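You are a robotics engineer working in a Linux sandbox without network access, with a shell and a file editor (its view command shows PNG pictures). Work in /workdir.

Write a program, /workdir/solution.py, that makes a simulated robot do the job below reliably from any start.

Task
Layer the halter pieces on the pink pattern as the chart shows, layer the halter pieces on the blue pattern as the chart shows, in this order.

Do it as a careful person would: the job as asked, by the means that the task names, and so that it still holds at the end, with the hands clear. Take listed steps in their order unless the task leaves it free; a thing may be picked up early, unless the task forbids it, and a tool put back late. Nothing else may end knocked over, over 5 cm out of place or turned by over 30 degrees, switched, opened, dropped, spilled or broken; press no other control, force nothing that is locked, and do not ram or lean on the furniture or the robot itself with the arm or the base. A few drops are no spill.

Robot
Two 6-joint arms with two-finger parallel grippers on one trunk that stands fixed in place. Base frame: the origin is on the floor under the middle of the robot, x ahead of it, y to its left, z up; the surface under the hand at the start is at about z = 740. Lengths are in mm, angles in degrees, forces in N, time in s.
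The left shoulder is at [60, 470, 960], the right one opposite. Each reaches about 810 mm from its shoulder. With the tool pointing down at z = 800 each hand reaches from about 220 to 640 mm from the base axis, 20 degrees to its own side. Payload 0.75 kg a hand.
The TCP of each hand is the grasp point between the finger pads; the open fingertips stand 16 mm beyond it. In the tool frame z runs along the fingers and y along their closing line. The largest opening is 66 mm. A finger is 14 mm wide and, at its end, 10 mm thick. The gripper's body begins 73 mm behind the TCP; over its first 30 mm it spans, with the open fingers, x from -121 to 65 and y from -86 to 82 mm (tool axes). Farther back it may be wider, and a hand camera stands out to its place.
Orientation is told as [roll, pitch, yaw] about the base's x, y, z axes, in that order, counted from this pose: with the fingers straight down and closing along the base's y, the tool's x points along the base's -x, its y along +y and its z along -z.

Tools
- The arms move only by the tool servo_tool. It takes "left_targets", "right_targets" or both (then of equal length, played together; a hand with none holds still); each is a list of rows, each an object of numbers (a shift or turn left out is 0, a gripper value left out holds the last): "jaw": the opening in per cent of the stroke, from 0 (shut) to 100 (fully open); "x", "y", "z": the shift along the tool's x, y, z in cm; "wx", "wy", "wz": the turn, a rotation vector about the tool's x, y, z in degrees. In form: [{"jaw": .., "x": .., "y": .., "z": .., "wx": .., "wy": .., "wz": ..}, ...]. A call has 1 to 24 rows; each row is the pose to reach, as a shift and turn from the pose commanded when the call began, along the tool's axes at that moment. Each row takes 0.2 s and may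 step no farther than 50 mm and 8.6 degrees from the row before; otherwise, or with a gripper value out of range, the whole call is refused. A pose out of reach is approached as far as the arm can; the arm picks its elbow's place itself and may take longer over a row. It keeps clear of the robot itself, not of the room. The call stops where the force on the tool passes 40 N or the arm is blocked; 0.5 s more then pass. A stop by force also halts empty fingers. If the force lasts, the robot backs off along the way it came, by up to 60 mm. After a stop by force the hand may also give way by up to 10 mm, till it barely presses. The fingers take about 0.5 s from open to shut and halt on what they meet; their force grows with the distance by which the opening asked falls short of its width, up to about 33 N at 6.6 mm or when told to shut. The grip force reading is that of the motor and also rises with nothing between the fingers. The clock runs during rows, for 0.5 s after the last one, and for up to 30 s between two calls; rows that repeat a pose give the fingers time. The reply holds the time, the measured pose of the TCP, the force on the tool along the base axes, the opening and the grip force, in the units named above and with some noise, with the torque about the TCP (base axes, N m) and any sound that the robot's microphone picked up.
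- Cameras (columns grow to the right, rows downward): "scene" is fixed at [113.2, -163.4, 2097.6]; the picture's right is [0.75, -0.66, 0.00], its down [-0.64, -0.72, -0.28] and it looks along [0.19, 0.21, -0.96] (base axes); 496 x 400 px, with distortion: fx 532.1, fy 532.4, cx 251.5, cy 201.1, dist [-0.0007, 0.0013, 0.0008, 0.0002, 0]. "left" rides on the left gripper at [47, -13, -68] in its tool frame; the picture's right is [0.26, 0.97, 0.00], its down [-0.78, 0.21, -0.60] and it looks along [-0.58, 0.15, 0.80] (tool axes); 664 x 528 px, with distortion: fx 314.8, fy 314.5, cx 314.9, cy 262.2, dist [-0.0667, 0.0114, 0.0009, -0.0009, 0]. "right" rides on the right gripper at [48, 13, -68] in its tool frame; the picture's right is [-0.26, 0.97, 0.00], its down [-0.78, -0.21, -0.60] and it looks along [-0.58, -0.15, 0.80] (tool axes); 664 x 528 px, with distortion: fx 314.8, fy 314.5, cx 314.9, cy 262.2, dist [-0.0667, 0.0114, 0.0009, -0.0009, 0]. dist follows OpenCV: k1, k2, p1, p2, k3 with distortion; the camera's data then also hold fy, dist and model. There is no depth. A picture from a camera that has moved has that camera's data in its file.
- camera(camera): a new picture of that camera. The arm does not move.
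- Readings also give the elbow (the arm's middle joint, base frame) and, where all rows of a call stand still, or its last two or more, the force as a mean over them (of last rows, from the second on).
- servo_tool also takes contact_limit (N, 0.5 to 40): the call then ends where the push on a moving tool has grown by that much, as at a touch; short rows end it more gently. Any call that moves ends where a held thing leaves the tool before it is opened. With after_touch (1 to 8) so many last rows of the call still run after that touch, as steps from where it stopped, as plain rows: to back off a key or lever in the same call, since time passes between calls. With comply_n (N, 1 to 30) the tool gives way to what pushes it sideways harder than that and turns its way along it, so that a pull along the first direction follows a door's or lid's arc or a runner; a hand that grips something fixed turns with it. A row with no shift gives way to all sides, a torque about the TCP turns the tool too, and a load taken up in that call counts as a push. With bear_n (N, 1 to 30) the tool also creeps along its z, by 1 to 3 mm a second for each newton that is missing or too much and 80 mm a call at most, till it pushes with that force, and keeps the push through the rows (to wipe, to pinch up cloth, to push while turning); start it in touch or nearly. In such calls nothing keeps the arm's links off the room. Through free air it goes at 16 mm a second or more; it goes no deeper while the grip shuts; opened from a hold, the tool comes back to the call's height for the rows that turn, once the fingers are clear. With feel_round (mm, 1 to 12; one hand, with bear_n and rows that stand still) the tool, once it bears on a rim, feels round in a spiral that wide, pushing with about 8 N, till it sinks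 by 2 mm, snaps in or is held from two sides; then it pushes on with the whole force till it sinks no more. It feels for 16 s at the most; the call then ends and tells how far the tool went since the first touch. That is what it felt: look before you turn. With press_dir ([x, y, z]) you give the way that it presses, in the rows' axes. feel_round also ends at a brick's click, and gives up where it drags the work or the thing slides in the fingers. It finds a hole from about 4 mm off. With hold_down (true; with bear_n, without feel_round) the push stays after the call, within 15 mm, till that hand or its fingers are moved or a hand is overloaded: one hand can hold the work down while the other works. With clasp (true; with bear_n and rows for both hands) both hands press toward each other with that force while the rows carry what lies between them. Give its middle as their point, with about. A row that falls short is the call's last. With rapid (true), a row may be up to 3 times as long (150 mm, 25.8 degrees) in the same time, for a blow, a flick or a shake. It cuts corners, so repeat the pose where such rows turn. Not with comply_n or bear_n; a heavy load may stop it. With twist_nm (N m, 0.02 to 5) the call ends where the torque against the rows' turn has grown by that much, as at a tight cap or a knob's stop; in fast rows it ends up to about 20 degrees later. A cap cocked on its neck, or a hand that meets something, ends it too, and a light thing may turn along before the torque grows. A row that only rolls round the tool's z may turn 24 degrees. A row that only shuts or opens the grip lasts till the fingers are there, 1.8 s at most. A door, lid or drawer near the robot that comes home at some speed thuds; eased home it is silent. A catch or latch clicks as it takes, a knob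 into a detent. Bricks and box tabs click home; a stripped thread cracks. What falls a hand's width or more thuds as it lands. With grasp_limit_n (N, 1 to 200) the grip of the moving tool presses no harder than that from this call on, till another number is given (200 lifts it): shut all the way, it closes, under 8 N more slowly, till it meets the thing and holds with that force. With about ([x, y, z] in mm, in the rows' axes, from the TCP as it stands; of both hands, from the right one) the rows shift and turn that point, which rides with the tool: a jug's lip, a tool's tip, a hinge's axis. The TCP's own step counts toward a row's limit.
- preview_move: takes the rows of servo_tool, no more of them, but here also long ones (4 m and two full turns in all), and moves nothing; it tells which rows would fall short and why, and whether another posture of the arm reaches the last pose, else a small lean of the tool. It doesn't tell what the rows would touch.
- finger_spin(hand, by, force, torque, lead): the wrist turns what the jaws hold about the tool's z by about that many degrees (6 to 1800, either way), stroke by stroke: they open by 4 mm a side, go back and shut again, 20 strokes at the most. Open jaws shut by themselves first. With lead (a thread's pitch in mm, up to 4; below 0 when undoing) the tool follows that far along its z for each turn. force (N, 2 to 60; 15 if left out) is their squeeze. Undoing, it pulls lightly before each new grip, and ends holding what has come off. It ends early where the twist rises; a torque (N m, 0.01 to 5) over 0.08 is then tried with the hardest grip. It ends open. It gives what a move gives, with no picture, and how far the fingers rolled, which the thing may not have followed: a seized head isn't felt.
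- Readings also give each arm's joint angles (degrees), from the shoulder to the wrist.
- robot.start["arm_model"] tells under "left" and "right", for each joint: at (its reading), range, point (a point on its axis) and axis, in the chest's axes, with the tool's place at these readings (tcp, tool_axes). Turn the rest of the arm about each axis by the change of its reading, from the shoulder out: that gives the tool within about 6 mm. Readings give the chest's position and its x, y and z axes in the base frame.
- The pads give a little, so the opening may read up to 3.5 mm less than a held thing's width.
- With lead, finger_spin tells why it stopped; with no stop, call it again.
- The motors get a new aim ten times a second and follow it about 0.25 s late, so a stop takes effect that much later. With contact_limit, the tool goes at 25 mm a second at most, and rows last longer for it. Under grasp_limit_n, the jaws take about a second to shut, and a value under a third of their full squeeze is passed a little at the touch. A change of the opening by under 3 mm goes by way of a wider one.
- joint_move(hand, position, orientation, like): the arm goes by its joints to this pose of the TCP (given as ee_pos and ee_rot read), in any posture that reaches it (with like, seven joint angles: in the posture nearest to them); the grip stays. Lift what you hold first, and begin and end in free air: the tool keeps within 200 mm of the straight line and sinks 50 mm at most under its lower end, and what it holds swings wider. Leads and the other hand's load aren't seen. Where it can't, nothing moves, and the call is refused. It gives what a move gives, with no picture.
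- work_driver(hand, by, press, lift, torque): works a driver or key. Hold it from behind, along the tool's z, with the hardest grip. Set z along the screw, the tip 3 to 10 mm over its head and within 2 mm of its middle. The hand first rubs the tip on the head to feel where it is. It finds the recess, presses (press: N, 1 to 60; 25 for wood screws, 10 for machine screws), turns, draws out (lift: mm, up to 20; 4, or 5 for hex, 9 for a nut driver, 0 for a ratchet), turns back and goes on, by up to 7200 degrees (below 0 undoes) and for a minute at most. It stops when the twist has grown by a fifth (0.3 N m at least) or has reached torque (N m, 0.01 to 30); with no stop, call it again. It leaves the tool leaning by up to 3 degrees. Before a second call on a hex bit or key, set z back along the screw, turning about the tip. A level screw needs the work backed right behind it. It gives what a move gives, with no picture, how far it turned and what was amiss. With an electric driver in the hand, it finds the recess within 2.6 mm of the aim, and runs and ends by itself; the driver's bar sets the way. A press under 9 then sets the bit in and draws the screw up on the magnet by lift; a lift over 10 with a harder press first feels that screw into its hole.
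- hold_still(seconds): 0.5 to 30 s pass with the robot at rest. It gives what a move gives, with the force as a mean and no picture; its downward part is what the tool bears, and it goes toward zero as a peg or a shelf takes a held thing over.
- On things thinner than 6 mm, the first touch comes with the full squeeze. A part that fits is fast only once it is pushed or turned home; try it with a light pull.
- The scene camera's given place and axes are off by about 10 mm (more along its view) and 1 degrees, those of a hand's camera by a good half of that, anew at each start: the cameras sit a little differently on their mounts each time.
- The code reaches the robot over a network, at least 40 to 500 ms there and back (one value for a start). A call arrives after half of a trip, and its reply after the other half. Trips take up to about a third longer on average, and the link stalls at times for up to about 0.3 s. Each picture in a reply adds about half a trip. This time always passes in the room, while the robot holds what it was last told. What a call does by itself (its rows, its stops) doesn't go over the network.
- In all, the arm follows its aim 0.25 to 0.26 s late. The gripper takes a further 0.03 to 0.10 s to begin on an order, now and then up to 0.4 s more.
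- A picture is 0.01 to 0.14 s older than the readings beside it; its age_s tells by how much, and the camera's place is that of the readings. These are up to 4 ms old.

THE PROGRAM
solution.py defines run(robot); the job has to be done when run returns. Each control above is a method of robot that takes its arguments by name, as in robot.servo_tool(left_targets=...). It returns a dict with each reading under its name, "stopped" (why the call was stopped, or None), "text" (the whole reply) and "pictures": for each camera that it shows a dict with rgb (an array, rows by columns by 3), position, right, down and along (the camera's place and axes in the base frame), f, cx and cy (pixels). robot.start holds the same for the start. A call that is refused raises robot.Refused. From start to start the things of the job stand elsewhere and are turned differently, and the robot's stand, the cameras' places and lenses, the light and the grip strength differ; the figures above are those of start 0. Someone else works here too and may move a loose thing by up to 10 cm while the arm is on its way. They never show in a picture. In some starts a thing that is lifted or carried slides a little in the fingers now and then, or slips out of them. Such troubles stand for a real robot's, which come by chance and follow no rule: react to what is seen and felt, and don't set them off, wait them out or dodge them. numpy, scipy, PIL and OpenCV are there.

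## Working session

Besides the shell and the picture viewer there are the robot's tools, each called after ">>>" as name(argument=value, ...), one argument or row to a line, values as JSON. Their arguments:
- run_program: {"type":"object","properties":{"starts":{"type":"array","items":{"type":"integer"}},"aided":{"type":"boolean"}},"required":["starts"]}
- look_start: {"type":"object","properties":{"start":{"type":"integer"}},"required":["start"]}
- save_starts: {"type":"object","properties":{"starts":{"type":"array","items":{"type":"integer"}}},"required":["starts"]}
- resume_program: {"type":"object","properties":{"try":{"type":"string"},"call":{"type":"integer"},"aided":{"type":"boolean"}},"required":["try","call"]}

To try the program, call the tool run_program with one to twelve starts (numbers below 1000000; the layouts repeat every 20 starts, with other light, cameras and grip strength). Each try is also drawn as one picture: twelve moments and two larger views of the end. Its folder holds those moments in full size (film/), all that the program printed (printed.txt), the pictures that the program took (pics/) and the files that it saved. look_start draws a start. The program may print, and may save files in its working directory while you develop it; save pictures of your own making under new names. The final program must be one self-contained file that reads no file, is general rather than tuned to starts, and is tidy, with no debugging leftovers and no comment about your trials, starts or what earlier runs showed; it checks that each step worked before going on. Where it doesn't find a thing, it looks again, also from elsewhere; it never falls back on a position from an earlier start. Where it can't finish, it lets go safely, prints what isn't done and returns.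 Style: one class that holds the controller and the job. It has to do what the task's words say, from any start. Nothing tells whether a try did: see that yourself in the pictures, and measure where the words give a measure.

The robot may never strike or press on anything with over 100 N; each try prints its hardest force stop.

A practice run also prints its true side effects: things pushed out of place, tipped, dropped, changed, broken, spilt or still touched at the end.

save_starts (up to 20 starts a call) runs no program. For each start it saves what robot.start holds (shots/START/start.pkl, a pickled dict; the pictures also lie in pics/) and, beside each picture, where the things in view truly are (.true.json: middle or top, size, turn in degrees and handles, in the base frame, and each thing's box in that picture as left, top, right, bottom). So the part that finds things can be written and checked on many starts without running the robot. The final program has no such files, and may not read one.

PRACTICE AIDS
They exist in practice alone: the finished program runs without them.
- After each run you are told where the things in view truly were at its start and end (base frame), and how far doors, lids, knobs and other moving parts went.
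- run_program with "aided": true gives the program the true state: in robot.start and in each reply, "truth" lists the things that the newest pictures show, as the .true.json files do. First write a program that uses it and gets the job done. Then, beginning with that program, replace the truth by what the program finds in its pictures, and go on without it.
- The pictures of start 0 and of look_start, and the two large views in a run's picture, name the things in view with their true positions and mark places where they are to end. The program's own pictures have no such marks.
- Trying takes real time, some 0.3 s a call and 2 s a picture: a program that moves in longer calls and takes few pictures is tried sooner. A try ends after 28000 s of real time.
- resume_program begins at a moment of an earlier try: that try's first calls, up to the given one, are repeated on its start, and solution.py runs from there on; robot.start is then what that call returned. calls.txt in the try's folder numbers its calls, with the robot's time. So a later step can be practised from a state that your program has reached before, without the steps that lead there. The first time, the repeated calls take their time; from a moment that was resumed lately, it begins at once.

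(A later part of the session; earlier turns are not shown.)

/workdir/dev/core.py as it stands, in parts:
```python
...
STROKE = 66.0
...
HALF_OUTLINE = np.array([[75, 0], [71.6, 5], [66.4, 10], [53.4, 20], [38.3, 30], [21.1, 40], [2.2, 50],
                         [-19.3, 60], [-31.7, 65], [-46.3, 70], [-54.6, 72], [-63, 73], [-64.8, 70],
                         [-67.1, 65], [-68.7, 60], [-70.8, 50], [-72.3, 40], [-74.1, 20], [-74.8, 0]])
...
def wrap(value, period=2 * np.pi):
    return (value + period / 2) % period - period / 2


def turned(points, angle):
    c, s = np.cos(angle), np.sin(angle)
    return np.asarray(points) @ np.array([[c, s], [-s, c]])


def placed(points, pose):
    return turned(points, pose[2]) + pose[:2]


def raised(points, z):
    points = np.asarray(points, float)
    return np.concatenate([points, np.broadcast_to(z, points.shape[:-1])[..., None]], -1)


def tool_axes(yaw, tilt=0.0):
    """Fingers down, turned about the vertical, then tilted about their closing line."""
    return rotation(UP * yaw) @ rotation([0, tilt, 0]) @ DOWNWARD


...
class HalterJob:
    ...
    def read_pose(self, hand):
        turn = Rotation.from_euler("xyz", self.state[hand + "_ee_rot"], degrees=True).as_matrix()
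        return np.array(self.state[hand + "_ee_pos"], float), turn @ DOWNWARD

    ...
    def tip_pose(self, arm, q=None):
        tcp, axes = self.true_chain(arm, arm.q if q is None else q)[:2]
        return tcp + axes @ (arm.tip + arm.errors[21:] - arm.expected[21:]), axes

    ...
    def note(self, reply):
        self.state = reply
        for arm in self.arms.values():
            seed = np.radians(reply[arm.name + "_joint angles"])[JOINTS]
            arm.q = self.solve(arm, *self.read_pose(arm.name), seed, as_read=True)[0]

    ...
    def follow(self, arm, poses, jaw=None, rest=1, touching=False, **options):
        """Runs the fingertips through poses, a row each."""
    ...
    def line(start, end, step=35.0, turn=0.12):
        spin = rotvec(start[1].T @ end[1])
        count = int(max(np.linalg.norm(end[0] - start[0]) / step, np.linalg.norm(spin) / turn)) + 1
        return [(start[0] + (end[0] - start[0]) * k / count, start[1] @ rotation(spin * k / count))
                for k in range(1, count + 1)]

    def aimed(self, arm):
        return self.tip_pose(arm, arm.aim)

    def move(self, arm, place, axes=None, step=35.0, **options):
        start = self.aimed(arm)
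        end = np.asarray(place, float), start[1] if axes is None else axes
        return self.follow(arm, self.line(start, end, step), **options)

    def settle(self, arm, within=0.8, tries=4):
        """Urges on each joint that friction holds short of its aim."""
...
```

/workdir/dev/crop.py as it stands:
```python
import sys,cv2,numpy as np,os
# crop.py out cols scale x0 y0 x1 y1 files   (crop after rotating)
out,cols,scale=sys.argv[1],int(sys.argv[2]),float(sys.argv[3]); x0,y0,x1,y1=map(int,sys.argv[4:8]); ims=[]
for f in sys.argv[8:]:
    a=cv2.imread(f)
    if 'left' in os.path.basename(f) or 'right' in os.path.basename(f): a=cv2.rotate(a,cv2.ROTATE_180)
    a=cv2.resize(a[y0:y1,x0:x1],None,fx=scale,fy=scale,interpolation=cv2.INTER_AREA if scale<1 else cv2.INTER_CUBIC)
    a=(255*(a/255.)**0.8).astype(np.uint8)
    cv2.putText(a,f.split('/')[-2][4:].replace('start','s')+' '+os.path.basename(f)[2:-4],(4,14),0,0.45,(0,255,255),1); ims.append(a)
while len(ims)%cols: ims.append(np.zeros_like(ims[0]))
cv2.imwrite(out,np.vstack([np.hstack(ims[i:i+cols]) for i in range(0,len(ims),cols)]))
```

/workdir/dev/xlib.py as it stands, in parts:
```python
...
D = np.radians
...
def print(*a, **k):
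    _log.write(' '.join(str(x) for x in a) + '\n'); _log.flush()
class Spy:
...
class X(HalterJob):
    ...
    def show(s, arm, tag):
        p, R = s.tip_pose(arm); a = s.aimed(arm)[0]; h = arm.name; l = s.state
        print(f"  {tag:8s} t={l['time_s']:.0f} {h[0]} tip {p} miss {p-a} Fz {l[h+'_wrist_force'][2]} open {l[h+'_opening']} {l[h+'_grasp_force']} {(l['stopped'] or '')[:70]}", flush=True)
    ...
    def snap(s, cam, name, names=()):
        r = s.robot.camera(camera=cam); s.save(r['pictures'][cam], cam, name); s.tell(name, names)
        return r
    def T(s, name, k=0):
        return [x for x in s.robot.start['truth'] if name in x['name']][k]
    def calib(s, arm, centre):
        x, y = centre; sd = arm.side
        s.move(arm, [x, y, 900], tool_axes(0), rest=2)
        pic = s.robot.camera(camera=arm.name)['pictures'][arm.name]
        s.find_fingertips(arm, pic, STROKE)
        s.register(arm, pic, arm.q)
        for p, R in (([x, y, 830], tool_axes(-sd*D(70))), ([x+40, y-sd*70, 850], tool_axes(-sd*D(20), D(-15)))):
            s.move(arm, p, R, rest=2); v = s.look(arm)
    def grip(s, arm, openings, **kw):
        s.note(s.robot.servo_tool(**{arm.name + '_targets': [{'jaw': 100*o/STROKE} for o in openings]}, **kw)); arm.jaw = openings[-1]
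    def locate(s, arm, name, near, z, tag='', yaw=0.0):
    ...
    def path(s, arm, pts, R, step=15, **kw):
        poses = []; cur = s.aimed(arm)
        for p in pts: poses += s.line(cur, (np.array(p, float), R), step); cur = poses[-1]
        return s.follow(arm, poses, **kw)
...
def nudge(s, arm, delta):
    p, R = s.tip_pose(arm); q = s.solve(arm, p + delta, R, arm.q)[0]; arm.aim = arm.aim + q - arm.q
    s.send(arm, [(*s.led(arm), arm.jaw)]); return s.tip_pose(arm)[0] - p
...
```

```bash
cd /workdir; grep -h -B2 -A1 "STOP " runs/010*/log.txt | cut -c1-150 | sed 's/the force on the tool passed its limit at 40 N (the readings are from after the//'; python3 dev/crop.py tmp/a.png 7 0.9 200 200 500 440 $(ls runs/010*/x_*{gold,mesh,lining}?_*.png | sort)
```

```text
  piece [ 309.4 -379.7] -0.1 (np.int64(98), np.int64(98)) top 750.0
   sink 751.5:4 750.7:5 749.7:7 749.6:10 749.6:10 xy [-0.9 -0.4]
  STOP right 133.1 stopped in row 1 (right hand):  [ 339.5 -379.7  750.
   sink 750.7:4 750.6:5 749.9:5 750.8:2 750.8:2 xy [ 0.5 -1.1]
--
   sink 751.9:6 750.3:6 749.1:6 748.9:8 748.9:13 748.9:17 xy [0.3 0.5]
LEVEL gold 748.8 0.0
  STOP left 57.2 stopped in row 2 (left hand):   [282.5 312.4 751.1]
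   sink 752.9:8 752.8:9 752.7:10 752.7:9 752.7:9 752.6:8 752.6:7 752.5:8 752.4:8 752.3:7 752.3:7 752.2:8 752.2:8 752.1:7 752.1:6 752.1:6 xy [-0.2  0.9
--
   sink 751.6:7 750.6:5 750.5:6 750.3:11 750.2:17 750.2:26 xy [-0.   0.8]
LEVEL gold 750.2 0.0
  STOP left 48.1 stopped in row 2 (left hand):   [285.9 316.7 753.5]
   sink 751.9:10 751.9:10 751.9:9 xy [-0.9 -0.6]
--
   sink 751.1:4 749.9:3 749.9:4 749.7:6 749.7:6 749.7:7 xy [2.1 0.8]
LEVEL lining 749.9 -0.2
  STOP right 152.3 stopped in row 3 (right hand):  [ 523.3 -200.9  757.
   sink 753.0:1 753.2:2 753.3:2 753.3:3 753.4:5 753.6:4 753.4:7 753.0:8 752.8:9 752.6:10 752.6:13 752.4:14 752.0:15 751.4:16 751.5:15 751.5:17 xy [2.2
--
  piece [ 309.9 -377.1] -0.0 (np.int64(90), np.int64(90)) top 750.0
   sink 752.2:5 750.4:6 750.4:8 750.3:10 xy [2.5 0.4]
  STOP right 95.6 stopped in row 1 (right hand):  [ 339.9 -378.5  751. 
   sink 751.5:10 751.3:13 751.2:14 751.2:18 751.1:21 751.3:25 751.3:29 750.8:32 750.8:35 751.0:6 xy [-0.  -1.4]
```

View /workdir/tmp/a.png

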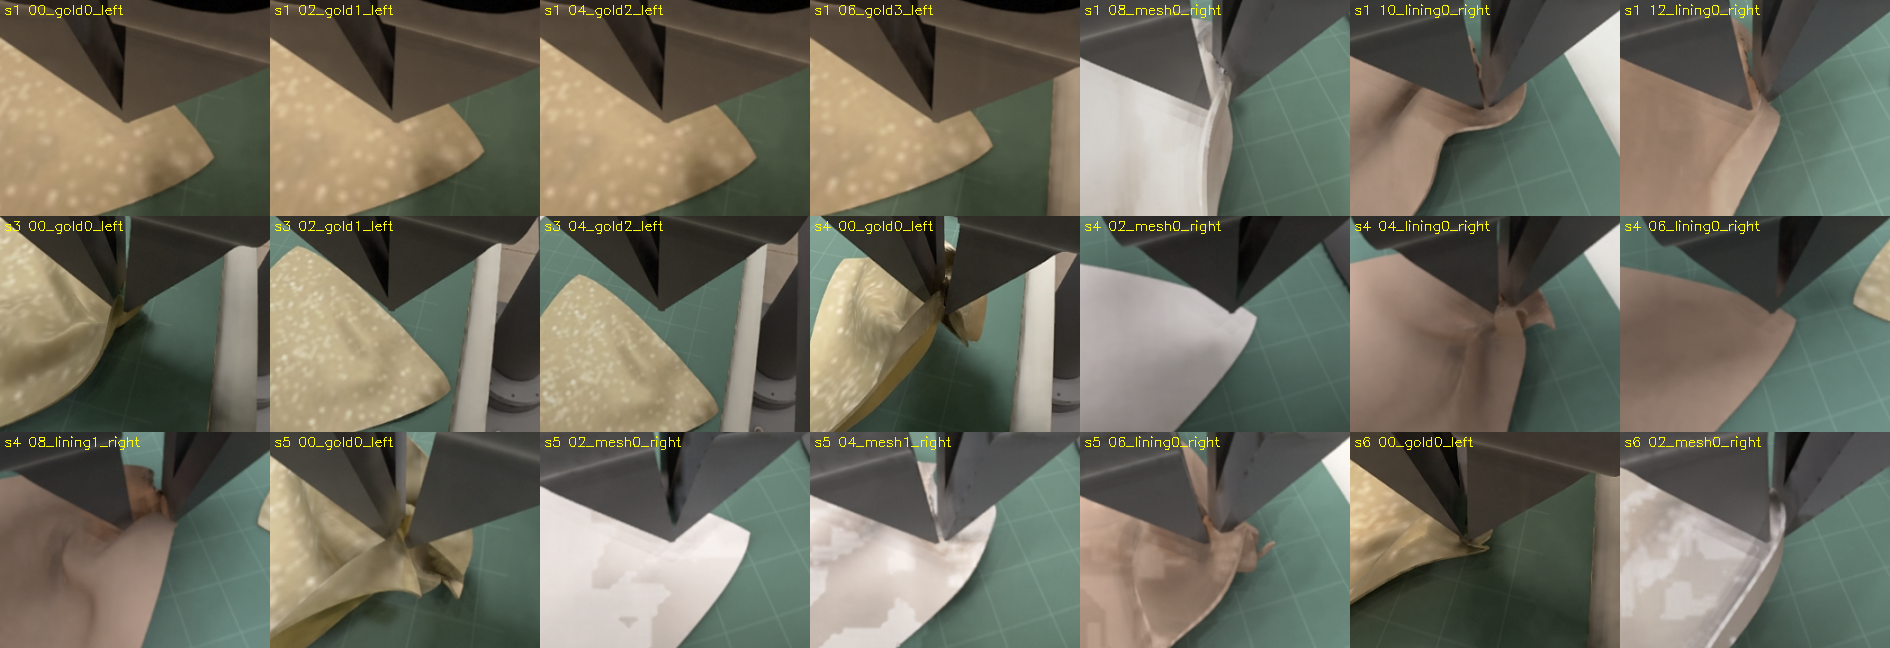

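```bash
cd /workdir && cat >> dev/xlib.py <<'EOF'
def land(s, arm, g, R, z, force=4):
    h = arm.name
    s.move(arm, raised(g, z+14), R, step=20, rest=1); s.settle(arm, 1.5, 1)
    s.move(arm, raised(g, z+8), R, step=4, rest=1)
    s.move(arm, raised(g, z+3.5), R, step=4, rest=1); rec = []
    base = s.state[h+'_wrist_force'][2]; soft = np.clip((np.linalg.norm(g - arm.points[1, :2])/330)**2, 0.6, 2.5)
    for k in range(14):
        now = s.tip_pose(arm)[0][2]; step = max(0.7*(now - z - 0.5), soft); d = s.nudge(arm, np.array([0, 0, -step])); f = s.state[h+'_wrist_force'][2]
        rec.append(f"{s.tip_pose(arm)[0][2]:.1f}:{f:.0f}")
        if -d[2] > 0.5*step and now + d[2] > z + 1.5: base = f
        if f - base > force and -d[2] < 0.3*step: break
    print('   land', ' '.join(rec), 'xy', s.tip_pose(arm)[0][:2] - g)
    return s.tip_pose(arm)[0][2]
X.land = land
EOF
cat > dev/e8.py <<'EOF'
def experiment(robot):
    s = X(Spy(robot)); L, Rr = s.arms['left'], s.arms['right']
    rng = np.random.default_rng(int(robot.start['pictures']['left']['rgb'].sum()))
    pk = np.array(s.T('pink')['centre'][:2]); bl = np.array(s.T('blue')['centre'][:2])
    s.calib(L, pk + [60, 60]); s.calib(Rr, bl + [60, -60])
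    for arm, name, k in ((L, 'gold', 0), (Rr, 'mesh', 1), (Rr, 'lining', 1), (Rr, 'lining', 0)):
        near = np.array(s.T(name, k)['centre'][:2]); h = arm.name; R = tool_axes(0)
        for st in rng.permutation([10, 16, 24]):
            pose, tz = s.locate(arm, name, near - [30*(near[0] > 450), 0], 751)
            if tz > 752: break
            u = turned([1, 0], pose[2]); g = placed([75 - st, 0], pose); w = min(66, 2*np.interp(st+6, 75-HALF_OUTLINE[:11, 0], HALF_OUTLINE[:11, 1]) + 12)
            s.move(arm, raised(g, 790), R, jaw=w, rest=0); z = s.land(arm, g, R, 749)
            s.grip(arm, [0]); s.grip(arm, [0]); o1 = s.state[h+'_opening'], s.state[h+'_grasp_force']
            s.snap(h, f'{name}{st}shut', [name])
            stop = s.move(arm, raised(g - u*2, z+20), step=6, rest=1); o2 = s.state[h+'_opening']
            print('TEST', name, 'st', st, o1, o2, 'STOP' if stop else '')
            if o2 < 0.6 or stop: s.grip(arm, [50]); continue
            length = 150 - st
            s.path(arm, [raised(g - u*length*0.3, z+length*0.65), raised(g - u*length*0.8, z+length), raised(g - u*length*0.9, z+length+30)], R, rest=2)
            s.snap(h, f'{name}hang', [name]); far = placed([-75, 0], pose)
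            s.path(arm, [raised(far + u*5, z+length-5), raised(far + u*length*0.6, z+length*0.7), raised(g - u*12, z+30), raised(g, z+3)], R, step=8, rest=1); s.show(arm, 'down')
            s.snap(h, f'{name}down', [name]); s.grip(arm, [w]); s.move(arm, raised(g, z+50), step=15, rest=0)
            p2, tz = s.locate(arm, name, near - [30*(near[0] > 450), 0], 751, name + 'done'); print('RESULT', name, st, p2[:2] - pose[:2], round(np.degrees(wrap(p2[2] - pose[2])), 1), tz)
            break
EOF
cat dev/core.py dev/xlib.py dev/e8.py > solution.py
```

```text
(no output)
```

>>> run_program(
  starts=[1,3,4],
  aided=true,
)

```text
start 1: the program ran to its end; ended at 161 s after 106 calls; force stops 3, the hardest at 40 N; side effects: none; picture: runs/011_start1/film.png
truly, at the start (base frame, mm): gold piece middle [330.0, 316.0, 750.0]; gold piece middle [505.0, -30.0, 750.0]; mesh piece middle [471.0, 143.0, 750.0]; mesh piece middle [294.0, -376.0, 750.0]; lining piece middle [295.0, -30.0, 750.0]; lining piece middle [470.0, -203.0, 750.0]; triangle cup middle [476.0, 316.0, 763.0]; triangle cup middle [476.0, -376.0, 763.0]; pink pattern middle [312.0, 143.0, 751.0], turned -90.0 degrees; blue pattern middle [312.0, -203.0, 751.0], turned -90.0 degrees; green work board middle [400.0, -30.0, 744.0], turned -90.0 degrees; black thumb nut middle [715.0, -230.0, 1175.0], turned -90.0 degrees; black thumb nut middle [715.0, -290.0, 1175.0], turned -90.0 degrees; chart middle [754.0, -207.0, 873.0], turned -85.0 degrees; winder bed middle [760.0, -30.0, 1200.0], turned -90.0 degrees
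truly, at the end (base frame, mm): gold piece middle [325.0, 310.0, 763.0]; gold piece middle [505.0, -30.0, 750.0]; mesh piece middle [471.0, 143.0, 750.0]; mesh piece middle [331.0, -379.0, 754.0]; lining piece middle [303.0, -47.0, 756.0]; lining piece middle [481.0, -211.0, 762.0]; triangle cup middle [476.0, 316.0, 763.0]; triangle cup middle [476.0, -376.0, 763.0]; pink pattern middle [312.0, 143.0, 751.0], turned -90.0 degrees; blue pattern middle [312.0, -203.0, 751.0], turned -90.0 degrees; green work board middle [400.0, -30.0, 744.0], turned -90.0 degrees

start 3: the program ran to its end; ended at 161 s after 103 calls; force stops 1, the hardest at 40 N; side effects: none; picture: runs/011_start3/film.png
truly, at the start (base frame, mm): gold piece middle [330.0, 316.0, 750.0]; gold piece middle [505.0, -30.0, 750.0]; mesh piece middle [471.0, 143.0, 750.0]; mesh piece middle [294.0, -376.0, 750.0]; lining piece middle [295.0, -30.0, 750.0]; lining piece middle [470.0, -203.0, 750.0]; triangle cup middle [476.0, 316.0, 763.0]; triangle cup middle [476.0, -376.0, 763.0]; pink pattern middle [312.0, 143.0, 751.0], turned -90.0 degrees; blue pattern middle [312.0, -203.0, 751.0], turned -90.0 degrees; green work board middle [400.0, -30.0, 744.0], turned -90.0 degrees; black thumb nut middle [715.0, -230.0, 1175.0], turned -90.0 degrees; black thumb nut middle [715.0, -290.0, 1175.0], turned -90.0 degrees
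truly, at the end (base frame, mm): gold piece middle [321.0, 320.0, 761.0]; gold piece middle [505.0, -30.0, 750.0]; mesh piece middle [471.0, 143.0, 750.0]; mesh piece middle [327.0, -373.0, 755.0]; lining piece middle [304.0, -34.0, 763.0]; lining piece middle [511.0, -222.0, 751.0]; triangle cup middle [476.0, 316.0, 763.0]; triangle cup middle [476.0, -376.0, 763.0]; pink pattern middle [312.0, 143.0, 751.0], turned -90.0 degrees; blue pattern middle [312.0, -203.0, 751.0], turned -90.0 degrees; green work board middle [400.0, -30.0, 744.0], turned -90.0 degrees; chart middle [716.0, -222.0, 873.0], turned -88.0 degrees

start 4: the program ran to its end; ended at 172 s after 107 calls; force stops 3, the hardest at 40 N; side effects: none; picture: runs/011_start4/film.png
truly, at the start (base frame, mm): gold piece middle [330.0, 316.0, 750.0]; gold piece middle [505.0, -30.0, 750.0]; mesh piece middle [471.0, 143.0, 750.0]; mesh piece middle [294.0, -376.0, 750.0]; lining piece middle [295.0, -30.0, 750.0]; lining piece middle [470.0, -203.0, 750.0]; triangle cup middle [476.0, 316.0, 763.0]; triangle cup middle [476.0, -376.0, 763.0]; pink pattern middle [312.0, 143.0, 751.0], turned -90.0 degrees; blue pattern middle [312.0, -203.0, 751.0], turned -90.0 degrees; green work board middle [400.0, -30.0, 744.0], turned -90.0 degrees; black thumb nut middle [715.0, -230.0, 1175.0], turned -90.0 degrees
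truly, at the end (base frame, mm): gold piece middle [312.0, 307.0, 760.0]; gold piece middle [505.0, -30.0, 750.0]; mesh piece middle [471.0, 143.0, 750.0]; mesh piece middle [303.0, -390.0, 762.0]; lining piece middle [303.0, -21.0, 757.0]; lining piece middle [478.0, -187.0, 761.0]; triangle cup middle [476.0, 316.0, 763.0]; triangle cup middle [476.0, -376.0, 763.0]; pink pattern middle [312.0, 143.0, 751.0], turned -90.0 degrees; blue pattern middle [312.0, -203.0, 751.0], turned -90.0 degrees; green work board middle [400.0, -30.0, 744.0], turned -90.0 degrees
```

```bash
cd /workdir; grep -h land runs/011*/log.txt | head -4 | cut -c1-170; grep -hE "STOP |Error|Give|TEST|RESULT" runs/011*/log.txt | cut -c1-170; python3 dev/crop.py tmp/a.png 8 0.6 130 180 530 528 $(ls runs/011*/x_*.png | sort | head -48)
```

```text
   land 750.3:7 749.3:7 749.1:10 749.0:16 xy [-0.4 -0.2]
   land 751.6:6 749.4:5 749.4:5 749.3:10 xy [-0.8 -0.7]
   land 750.7:3 750.2:5 750.2:8 xy [1.2 2.3]
   land 750.1:4 749.8:8 749.7:11 xy [3.  0.5]
TEST gold st 24 (3.5, 4.7) 3.5 
RESULT gold 24 [ 24.6 -21. ] 125.6 784.0
TEST mesh st 10 (1.6, 32.6) 1.6 
RESULT mesh 10 [39.2 -6. ] -4.6 781.0
TEST lining st 16 (1.8, 32.8) 1.8 
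RESULT lining 16 [-19.6   1.7] 161.3 782.0
TEST lining st 16 (2.1, 20.5) 2.1 
RESULT lining 16 [ 10.1 -14.9] -4.4 768.0
TEST gold st 10 (2.0, 33.2) 2.0 
RESULT gold 10 [27.8  9.3] -175.2 788.0
TEST mesh st 10 (1.5, 32.7) 1.5 
RESULT mesh 10 [37.2  6.2] 6.2 783.0
TEST lining st 10 (1.8, 33.8) 1.8 
RESULT lining 10 [ 40.4 -20.4] -5.6 759.0
TEST lining st 24 (2.3, 32.8) 2.3 
RESULT lining 24 [ 5.1 16.8] 55.7 786.0
TEST gold st 10 (2.1, 23.8) 2.1 
RESULT gold 10 [1.5 9. ] -92.3 783.0
TEST mesh st 16 (1.7, 22.0) 1.7 
RESULT mesh 16 [-16. -25.] -111.3 778.0
TEST lining st 24 (2.2, 23.5) 2.2 
RESULT lining 24 [-19.7   8.2] -131.4 787.0
TEST lining st 24 (2.0, 23.8) 2.0 
RESULT lining 24 [6.3 4.2] -30.1 774.0
```

View /workdir/tmp/a.png

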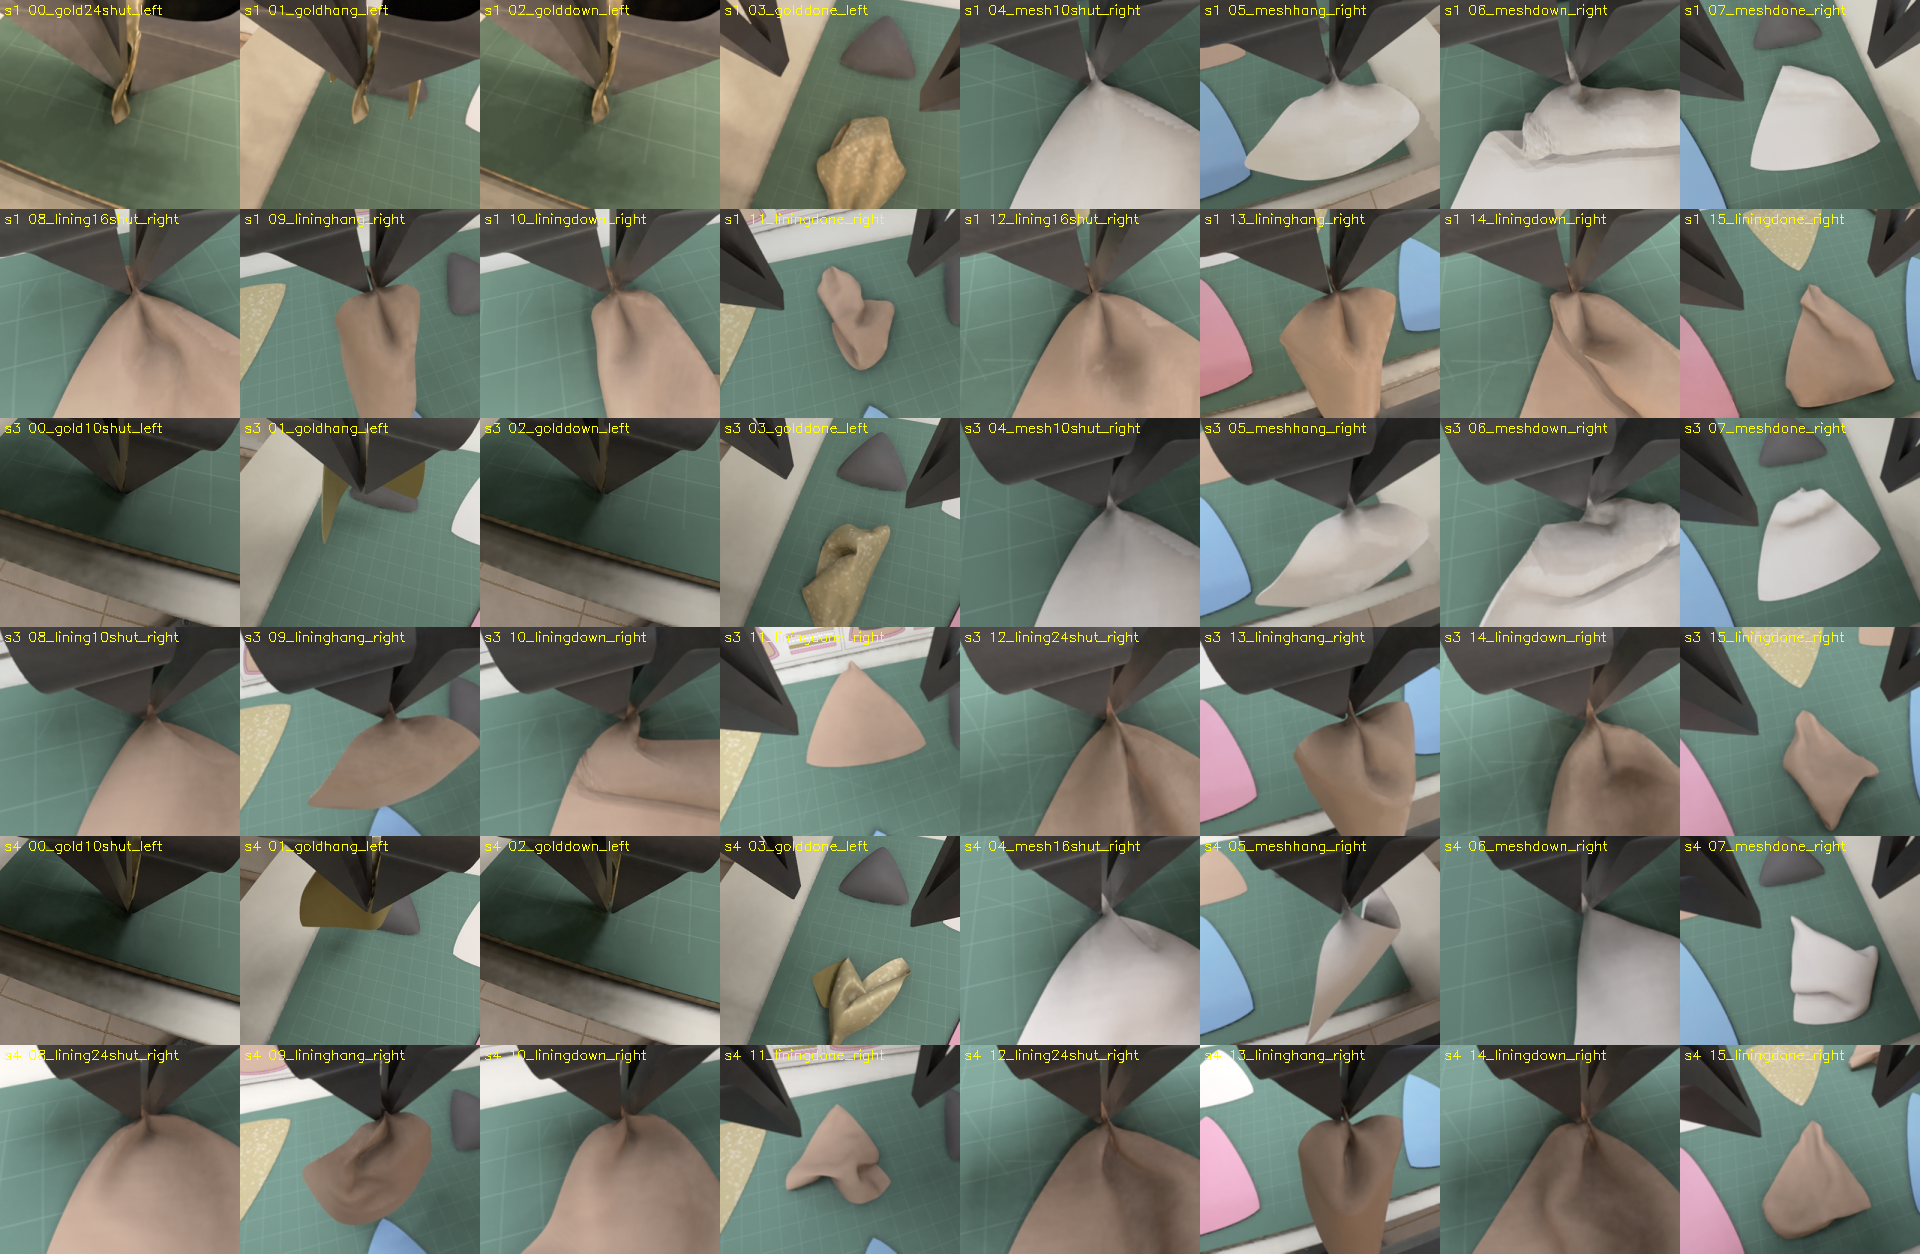

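```bash
cd /workdir; for s in 1 3 4; do grep -E -A5 "10shut" runs/011_start$s/log.txt | grep -vE "TEST|land" | cut -c1-150; done;  python3 dev/crop.py tmp/a.png 4 1.3 190 220 490 460 runs/011_start3/x_0[0148]*.png runs/011_start4/x_0[01]*.png runs/011_start3/x_1[01]*.png
```

```text
   T mesh10shut mesh [296, -376, 751] [[258, -448, 750], [385, -377, 757], [252, -303, 750], [243, -425, 750]] 765.0
   T meshhang mesh [226, -378, 873] [[229, -447, 827], [229, -447, 834], [237, -307, 830], [237, -307, 830]] 936.0
  down     t=88 r tip [ 374.4 -377.6  751.9] miss [ 0.   2.  -0.4] Fz 4.0 open 1.6 33.2 
   T meshdown mesh [324, -377, 756] [[282, -449, 751], [386, -374, 759], [295, -305, 750], [276, -402, 750]] 782.0
   T meshdone mesh [331, -379, 754] [[299, -448, 750], [403, -367, 750], [294, -305, 750], [277, -435, 750]] 781.0
   T gold10shut gold [326, 316, 752] [[363, 244, 750], [380, 279, 750], [367, 388, 750], [241, 315, 751]] 766.0
   T goldhang gold [404, 325, 872] [[423, 276, 832], [429, 337, 822], [351, 349, 834], [351, 349, 834]] 930.0
  down     t=52 l tip [246.5 309.1 752.9] miss [ 1.3 -1.9 -0.1] Fz 7.1 open 2.0 33.5 
   T golddown gold [317, 315, 763] [[380, 284, 753], [367, 324, 772], [284, 344, 756], [242, 313, 755]] 789.0
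   T golddone gold [321, 320, 761] [[385, 284, 756], [373, 328, 762], [293, 360, 756], [246, 318, 750]] 788.0
--
   T mesh10shut mesh [297, -376, 752] [[252, -449, 750], [386, -377, 757], [260, -304, 750], [245, -327, 750]] 765.0
   T meshhang mesh [222, -382, 869] [[230, -452, 824], [230, -452, 824], [224, -310, 825], [224, -310, 825]] 932.0
  down     t=88 r tip [ 375.5 -379.5  752. ] miss [0.5 3.3 0.2] Fz 5.7 open 1.5 33.0 
   T meshdown mesh [324, -375, 757] [[295, -449, 750], [386, -374, 760], [279, -305, 753], [275, -378, 750]] 785.0
   T meshdone mesh [327, -373, 755] [[294, -449, 750], [394, -375, 750], [306, -308, 750], [276, -311, 750]] 783.0
--
   T lining10shut lini [472, -203, 751] [[435, -275, 750], [560, -202, 759], [427, -130, 750], [419, -252, 750]] 765.0
   T lininghang lini [399, -210, 875] [[406, -284, 836], [406, -284, 836], [403, -143, 833], [403, -143, 825]] 938.0
  down     t=122 r tip [ 553.3 -209.2  756.2] miss [2.  0.1 3.7] Fz 5.2 open 1.8 33.0 
   T liningdown lini [501, -214, 758] [[457, -288, 759], [563, -204, 766], [473, -145, 750], [452, -254, 750]] 782.0
   T liningdone lini [511, -222, 751] [[458, -290, 750], [600, -231, 755], [480, -147, 750], [466, -159, 750]] 759.0
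   T gold10shut gold [327, 317, 753] [[362, 244, 750], [380, 278, 750], [373, 388, 750], [242, 318, 757]] 773.0
   T goldhang gold [409, 328, 885] [[466, 291, 847], [466, 291, 840], [377, 387, 843], [368, 317, 926]] 939.0
  down     t=58 l tip [249.9 311.1 754.6] miss [ 2.8 -1.5  2.4] Fz 6.3 open 2.1 23.9 
   T golddown gold [310, 306, 760] [[355, 255, 756], [367, 265, 750], [319, 364, 750], [245, 315, 762]] 783.0
   T golddone gold [312, 307, 760] [[355, 254, 755], [367, 265, 750], [319, 364, 750], [250, 323, 752]] 783.0
```

View /workdir/tmp/a.png

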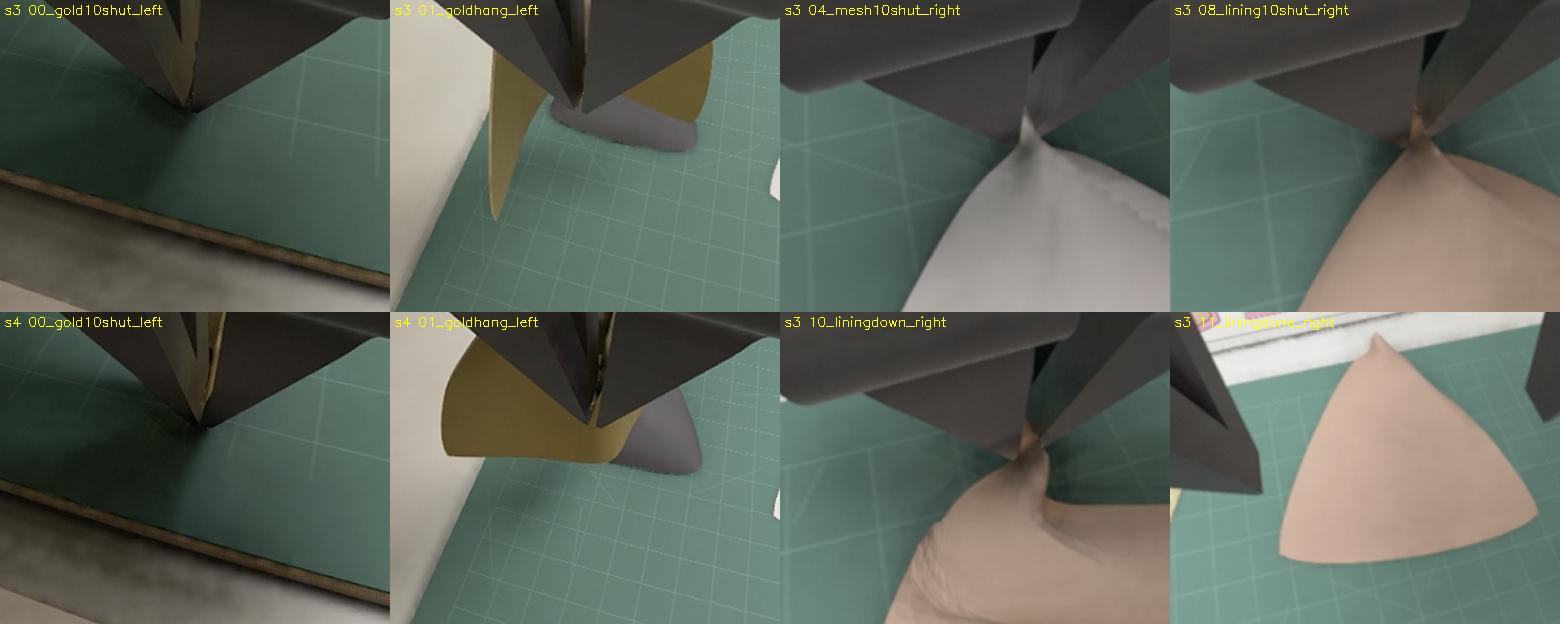

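```bash
cd /workdir && cat >> dev/xlib.py <<'EOF'
def grip(s, arm, openings, **kw):
    s.note(s.robot.servo_tool(**{arm.name + '_targets': [{'jaw': 100*o/STROKE} for o in openings]}, **kw)); arm.jaw = openings[-1]
    if s.state['stopped']:
        print('  GRIPSTOP', s.state[arm.name+'_opening'], s.tip_pose(arm)[0], s.state['stopped'])
        arm.command, arm.aim, arm.slide = s.read_pose(arm.name), arm.q, np.full(6, 0.5)
X.grip = grip
def curve(s, arm, poses, step=8, **kw):
    rows = []; cur = s.aimed(arm)
    for p in poses: rows += s.line(cur, (np.array(p[0], float), p[1]), step); cur = rows[-1]
    return s.follow(arm, rows, **kw)
X.curve = curve
def straddle(s, arm, pose, st, R, z=749, slow=False):
    g = placed([75 - st, 0], pose); w = min(66, 2*np.interp(st+6, 75-HALF_OUTLINE[:11, 0], HALF_OUTLINE[:11, 1]) + 14); h = arm.name
    s.move(arm, raised(g, z+40), R, jaw=w, rest=0); z = s.land(arm, g, R, z); t = s.state['time_s']
    s.grip(arm, [0], grasp_limit_n=7 if slow else 200); s.grip(arm, [0], grasp_limit_n=200); o1 = s.state[h+'_opening'], s.state[h+'_grasp_force']
    at = turned(s.tip_pose(arm)[0][:2] - placed([75, 0], pose), -pose[2]); t = s.state['time_s'] - t
    stop = s.move(arm, raised(g, z+18), step=6, rest=1); o2 = s.state[h+'_opening']
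    print('PINCH st', st, at, 'slow', slow, round(t, 1), o1, o2, 'STOP' if stop else '')
    return (o2 > 0.5 and not stop), g, z
X.straddle = straddle
EOF
cat > dev/e9.py <<'EOF'
def experiment(robot):
    s = X(Spy(robot)); L, Rr = s.arms['left'], s.arms['right']; print(np.degrees(L.limits).tolist())
    rng = np.random.default_rng(int(robot.start['pictures']['left']['rgb'].sum()))
    pk = np.array(s.T('pink')['centre'][:2]); bl = np.array(s.T('blue')['centre'][:2])
    s.calib(L, pk + [60, 60]); s.calib(Rr, bl + [60, -60]); R = tool_axes(0)
    for arm, name, k in ((L, 'gold', 0), (Rr, 'gold', 1), (Rr, 'mesh', 1), (Rr, 'lining', 0)):
        near = np.array(s.T(name, k)['centre'][:2]); h = arm.name; eye = near - [60, 40]*(near[0:1] > 450)
        for st in (rng.choice([3, 5, 7]), 8, 10):
            pose, tz = s.locate(arm, name, eye, 751)
            if tz > 752: break
            ok, g, z = s.straddle(arm, pose, st, R, slow=rng.random() < 0.5); u = turned([1, 0], pose[2])
            if not ok: s.grip(arm, [50]); continue
            s.path(arm, [raised(g - u*30, z+45), raised(g - u*(100 if k == 0 or name != 'gold' else 50), z+105), raised(g - u*(110 if k == 0 or name != 'gold' else 50), z+150)], R, rest=2)
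            if name != 'gold':
                s.snap(h, f'{name}hang', [name]); s.show(arm, 'hang'); far = placed([-75 - 5, 0], pose)
                s.path(arm, [raised(far + u*20, z+125), raised(far + u*20, z+100), raised(far + u*62, z+70)], R, step=8, rest=1); s.snap(h, f'{name}half', [name])
                s.path(arm, [raised(far + u*105, z+38), raised(far + u*128, z+16), raised(g, z+3)], R, step=8, rest=1); s.show(arm, 'down')
                s.snap(h, f'{name}down', [name]); s.grip(arm, [40]); s.move(arm, raised(g, z+50), step=15, rest=0)
                p2, tz = s.locate(arm, name, near, 751, name + 'done'); print('RESULT', name, st, p2[:2] - pose[:2], round(np.degrees(wrap(p2[2] - pose[2])), 1), tz)
                break
            c = (pk if k == 0 else bl) + (pose[:2] - near - [-17, 0]); far = c - [78, 0]; x = np.array([1.0, 0]); z = z + 4
            for tilt in rng.permutation([0, 25]):
                R2 = tool_axes(0, D(tilt)); s.curve(arm, [(raised(far + x*10, z+150), R)], step=25, rest=2); s.snap(h, 'goldhang', [name]); s.show(arm, 'hang')
                s.curve(arm, [(raised(far - x*10, z+125), R), (raised(far - x*10, z+105), R), (raised(far + x*40, z+80), tool_axes(0, D(tilt/2)))], rest=1); s.snap(h, f'half{tilt}', [name])
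                s.curve(arm, [(raised(far + x*85, z+50), R2), (raised(far + x*125, z+25), R2)], rest=1); s.show(arm, 'down'); s.snap(h, f'down{tilt}', [name])
                if 'first' not in locals() or first is None: first = 1; s.curve(arm, [(raised(far + x*60, z+85), R), (raised(far + x*20, z+130), R)], step=15, rest=0)
                else: first = None
            s.grip(arm, [50]); s.move(arm, raised(far + x*150, z+60), step=15, rest=0)
            p2, tz = s.locate(arm, name, c, 755, 'golddone'); print('RESULT', name, st, p2[:2] - c, round(np.degrees(wrap(p2[2])), 1), tz)
            if k == 0: s.move(L, [330, 400, 930], R)
            break
EOF
cat dev/core.py dev/xlib.py dev/e9.py > solution.py
```

```text
(no output)
```

>>> run_program(
  starts=[1,3,4,5],
  aided=true,
)

```text
start 1: the program ran to its end; ended at 75 s after 45 calls; force stops 1, the hardest at 40 N; side effects: none; picture: runs/012_start1/film.png
truly, at the start (base frame, mm): gold piece middle [330.0, 316.0, 750.0]; gold piece middle [505.0, -30.0, 750.0]; mesh piece middle [471.0, 143.0, 750.0]; mesh piece middle [294.0, -376.0, 750.0]; lining piece middle [295.0, -30.0, 750.0]; lining piece middle [470.0, -203.0, 750.0]; triangle cup middle [476.0, 316.0, 763.0]; triangle cup middle [476.0, -376.0, 763.0]; pink pattern middle [312.0, 143.0, 751.0], turned -90.0 degrees; blue pattern middle [312.0, -203.0, 751.0], turned -90.0 degrees; green work board middle [400.0, -30.0, 744.0], turned -90.0 degrees; black thumb nut middle [715.0, -230.0, 1175.0], turned -90.0 degrees; black thumb nut middle [715.0, -290.0, 1175.0], turned -90.0 degrees; chart middle [754.0, -207.0, 873.0], turned -85.0 degrees; winder bed middle [760.0, -30.0, 1200.0], turned -90.0 degrees
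truly, at the end (base frame, mm): gold piece middle [339.0, 143.0, 753.0]; gold piece middle [505.0, -30.0, 750.0]; mesh piece middle [471.0, 143.0, 750.0]; mesh piece middle [294.0, -376.0, 750.0]; lining piece middle [295.0, -30.0, 750.0]; lining piece middle [471.0, -203.0, 750.0]; triangle cup middle [476.0, 316.0, 763.0]; triangle cup middle [476.0, -376.0, 763.0]; pink pattern middle [312.0, 143.0, 751.0], turned -90.0 degrees; blue pattern middle [312.0, -203.0, 751.0], turned -90.0 degrees; green work board middle [400.0, -30.0, 744.0], turned -90.0 degrees; chart middle [754.0, -207.0, 873.0], turned -85.0 degrees; black thumb nut middle [715.0, -230.0, 1175.0], turned -90.0 degrees; black thumb nut middle [715.0, -290.0, 1175.0], turned -90.0 degrees

start 3: the program ran to its end; ended at 74 s after 43 calls; force stops 1, the hardest at 40 N; side effects: none; picture: runs/012_start3/film.png
truly, at the start (base frame, mm): gold piece middle [330.0, 316.0, 750.0]; gold piece middle [505.0, -30.0, 750.0]; mesh piece middle [471.0, 143.0, 750.0]; mesh piece middle [294.0, -376.0, 750.0]; lining piece middle [295.0, -30.0, 750.0]; lining piece middle [470.0, -203.0, 750.0]; triangle cup middle [476.0, 316.0, 763.0]; triangle cup middle [476.0, -376.0, 763.0]; pink pattern middle [312.0, 143.0, 751.0], turned -90.0 degrees; blue pattern middle [312.0, -203.0, 751.0], turned -90.0 degrees; green work board middle [400.0, -30.0, 744.0], turned -90.0 degrees; black thumb nut middle [715.0, -230.0, 1175.0], turned -90.0 degrees; black thumb nut middle [715.0, -290.0, 1175.0], turned -90.0 degrees
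truly, at the end (base frame, mm): gold piece middle [340.0, 140.0, 753.0]; gold piece middle [505.0, -30.0, 750.0]; mesh piece middle [471.0, 143.0, 750.0]; mesh piece middle [294.0, -376.0, 750.0]; lining piece middle [295.0, -30.0, 750.0]; lining piece middle [470.0, -203.0, 750.0]; triangle cup middle [476.0, 316.0, 763.0]; triangle cup middle [476.0, -376.0, 763.0]; pink pattern middle [312.0, 143.0, 751.0], turned -90.0 degrees; blue pattern middle [312.0, -203.0, 751.0], turned -90.0 degrees; green work board middle [400.0, -30.0, 744.0], turned -90.0 degrees; chart middle [716.0, -222.0, 873.0], turned -88.0 degrees; black thumb nut middle [715.0, -230.0, 1175.0], turned -90.0 degrees; black thumb nut middle [715.0, -290.0, 1175.0], turned -90.0 degrees

start 4: the program ran to its end; ended at 83 s after 46 calls; force stops 1, the hardest at 40 N; side effects: none; picture: runs/012_start4/film.png
truly, at the start (base frame, mm): gold piece middle [330.0, 316.0, 750.0]; gold piece middle [505.0, -30.0, 750.0]; mesh piece middle [471.0, 143.0, 750.0]; mesh piece middle [294.0, -376.0, 750.0]; lining piece middle [295.0, -30.0, 750.0]; lining piece middle [470.0, -203.0, 750.0]; triangle cup middle [476.0, 316.0, 763.0]; triangle cup middle [476.0, -376.0, 763.0]; pink pattern middle [312.0, 143.0, 751.0], turned -90.0 degrees; blue pattern middle [312.0, -203.0, 751.0], turned -90.0 degrees; green work board middle [400.0, -30.0, 744.0], turned -90.0 degrees; black thumb nut middle [715.0, -230.0, 1175.0], turned -90.0 degrees
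truly, at the end (base frame, mm): gold piece middle [339.0, 141.0, 753.0]; gold piece middle [505.0, -30.0, 750.0]; mesh piece middle [471.0, 143.0, 750.0]; mesh piece middle [294.0, -376.0, 750.0]; lining piece middle [295.0, -30.0, 750.0]; lining piece middle [471.0, -203.0, 750.0]; triangle cup middle [476.0, 316.0, 763.0]; triangle cup middle [476.0, -376.0, 763.0]; pink pattern middle [312.0, 143.0, 751.0], turned -90.0 degrees; blue pattern middle [312.0, -203.0, 751.0], turned -90.0 degrees; green work board middle [400.0, -30.0, 744.0], turned -90.0 degrees; chart middle [740.0, -207.0, 873.0], turned -94.0 degrees; black thumb nut middle [715.0, -230.0, 1175.0], turned -90.0 degrees

start 5: the program ran to its end; ended at 73 s after 45 calls; force stops 0; side effects: none; picture: runs/012_start5/film.png
truly, at the start (base frame, mm): gold piece middle [329.0, 316.0, 750.0]; gold piece middle [505.0, -30.0, 750.0]; mesh piece middle [471.0, 143.0, 750.0]; mesh piece middle [295.0, -376.0, 750.0]; lining piece middle [295.0, -30.0, 750.0]; lining piece middle [471.0, -203.0, 750.0]; triangle cup middle [476.0, 316.0, 763.0]; triangle cup middle [476.0, -376.0, 763.0]; pink pattern middle [312.0, 143.0, 751.0], turned -90.0 degrees; blue pattern middle [312.0, -203.0, 751.0], turned -90.0 degrees; green work board middle [400.0, -30.0, 744.0], turned -90.0 degrees; black thumb nut middle [715.0, -230.0, 1175.0], turned -90.0 degrees
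truly, at the end (base frame, mm): gold piece middle [341.0, 138.0, 753.0]; gold piece middle [505.0, -30.0, 750.0]; mesh piece middle [471.0, 143.0, 750.0]; mesh piece middle [295.0, -376.0, 750.0]; lining piece middle [295.0, -30.0, 750.0]; lining piece middle [471.0, -203.0, 750.0]; triangle cup middle [476.0, 316.0, 763.0]; triangle cup middle [476.0, -376.0, 763.0]; pink pattern middle [312.0, 143.0, 751.0], turned -90.0 degrees; blue pattern middle [312.0, -203.0, 751.0], turned -90.0 degrees; green work board middle [400.0, -30.0, 744.0], turned -90.0 degrees; chart middle [747.0, -241.0, 873.0], turned -96.0 degrees; black thumb nut middle [715.0, -230.0, 1175.0], turned -90.0 degrees
```

```bash
cd /workdir; head -1 runs/012_start1/log.txt; grep -h GRIPSTOP runs/012*/log.txt | head -1; grep -hE "STOP |Error|Give|PINCH|RESULT" runs/012*/log.txt | cut -c1-70; python3 dev/crop.py tmp/a.png 7 0.52 90 180 610 528 $(ls runs/012*/x_*{goldhang,half0,half25,down0,down25,golddone}*.png | sort )
```

```text
[[-175.0, 175.0], [-104.0, 70.0], [2.0, 178.0], [-175.0, 175.0], [-105.00000000000001, 126.0], [-175.0, 175.0]]
  GRIPSTOP 1.6 [240.1 313.6 749.1] stopped in row 1 (left hand): the force on the tool passed its limit at 40 N (the readings are from after the stop); the commanded pose is now the measured one
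  GRIPSTOP 1.6 [240.1 313.6 749.1] stopped in row 1 (left hand): the f
PINCH st 5 [-5.5  0.6] slow False 1.9 (1.6, 32.8) 1.6 
RESULT gold 5 [44.6  1.2] 0.5 755.0
    raise GiveUp(f"the {arm.name} hand cannot reach {np.round(place)}"
<run_path>.GiveUp: the right hand cannot reach [470. -70. 900.]
  GRIPSTOP 26.9 [240.1 311.5 749.6] stopped in row 1 (left hand): the 
PINCH st 5 [-4.7 -0.7] slow True 2.0 (1.8, 12.2) 1.5 
RESULT gold 5 [46.2 -1.8] 1.0 755.0
    raise GiveUp(f"the {arm.name} hand cannot reach {np.round(place)}"
<run_path>.GiveUp: the right hand cannot reach [470. -70. 900.]
  GRIPSTOP 1.9 [242.9 312.4 749.1] stopped in row 1 (left hand): the f
PINCH st 7 [-5.8  0.5] slow True 4.3 (1.9, 14.1) 1.9 
RESULT gold 7 [16.1 17.2] 117.5 757.0
    raise GiveUp(f"the {arm.name} hand cannot reach {np.round(place)}"
<run_path>.GiveUp: the right hand cannot reach [470. -70. 900.]
PINCH st 5 [-7.1 -0.8] slow True 3.3 (3.6, 2.5) 2.0 
RESULT gold 5 [ 16.1 -24.2] -119.5 758.0
    raise GiveUp(f"the {arm.name} hand cannot reach {np.round(place)}"
<run_path>.GiveUp: the right hand cannot reach [470. -70. 900.]
```

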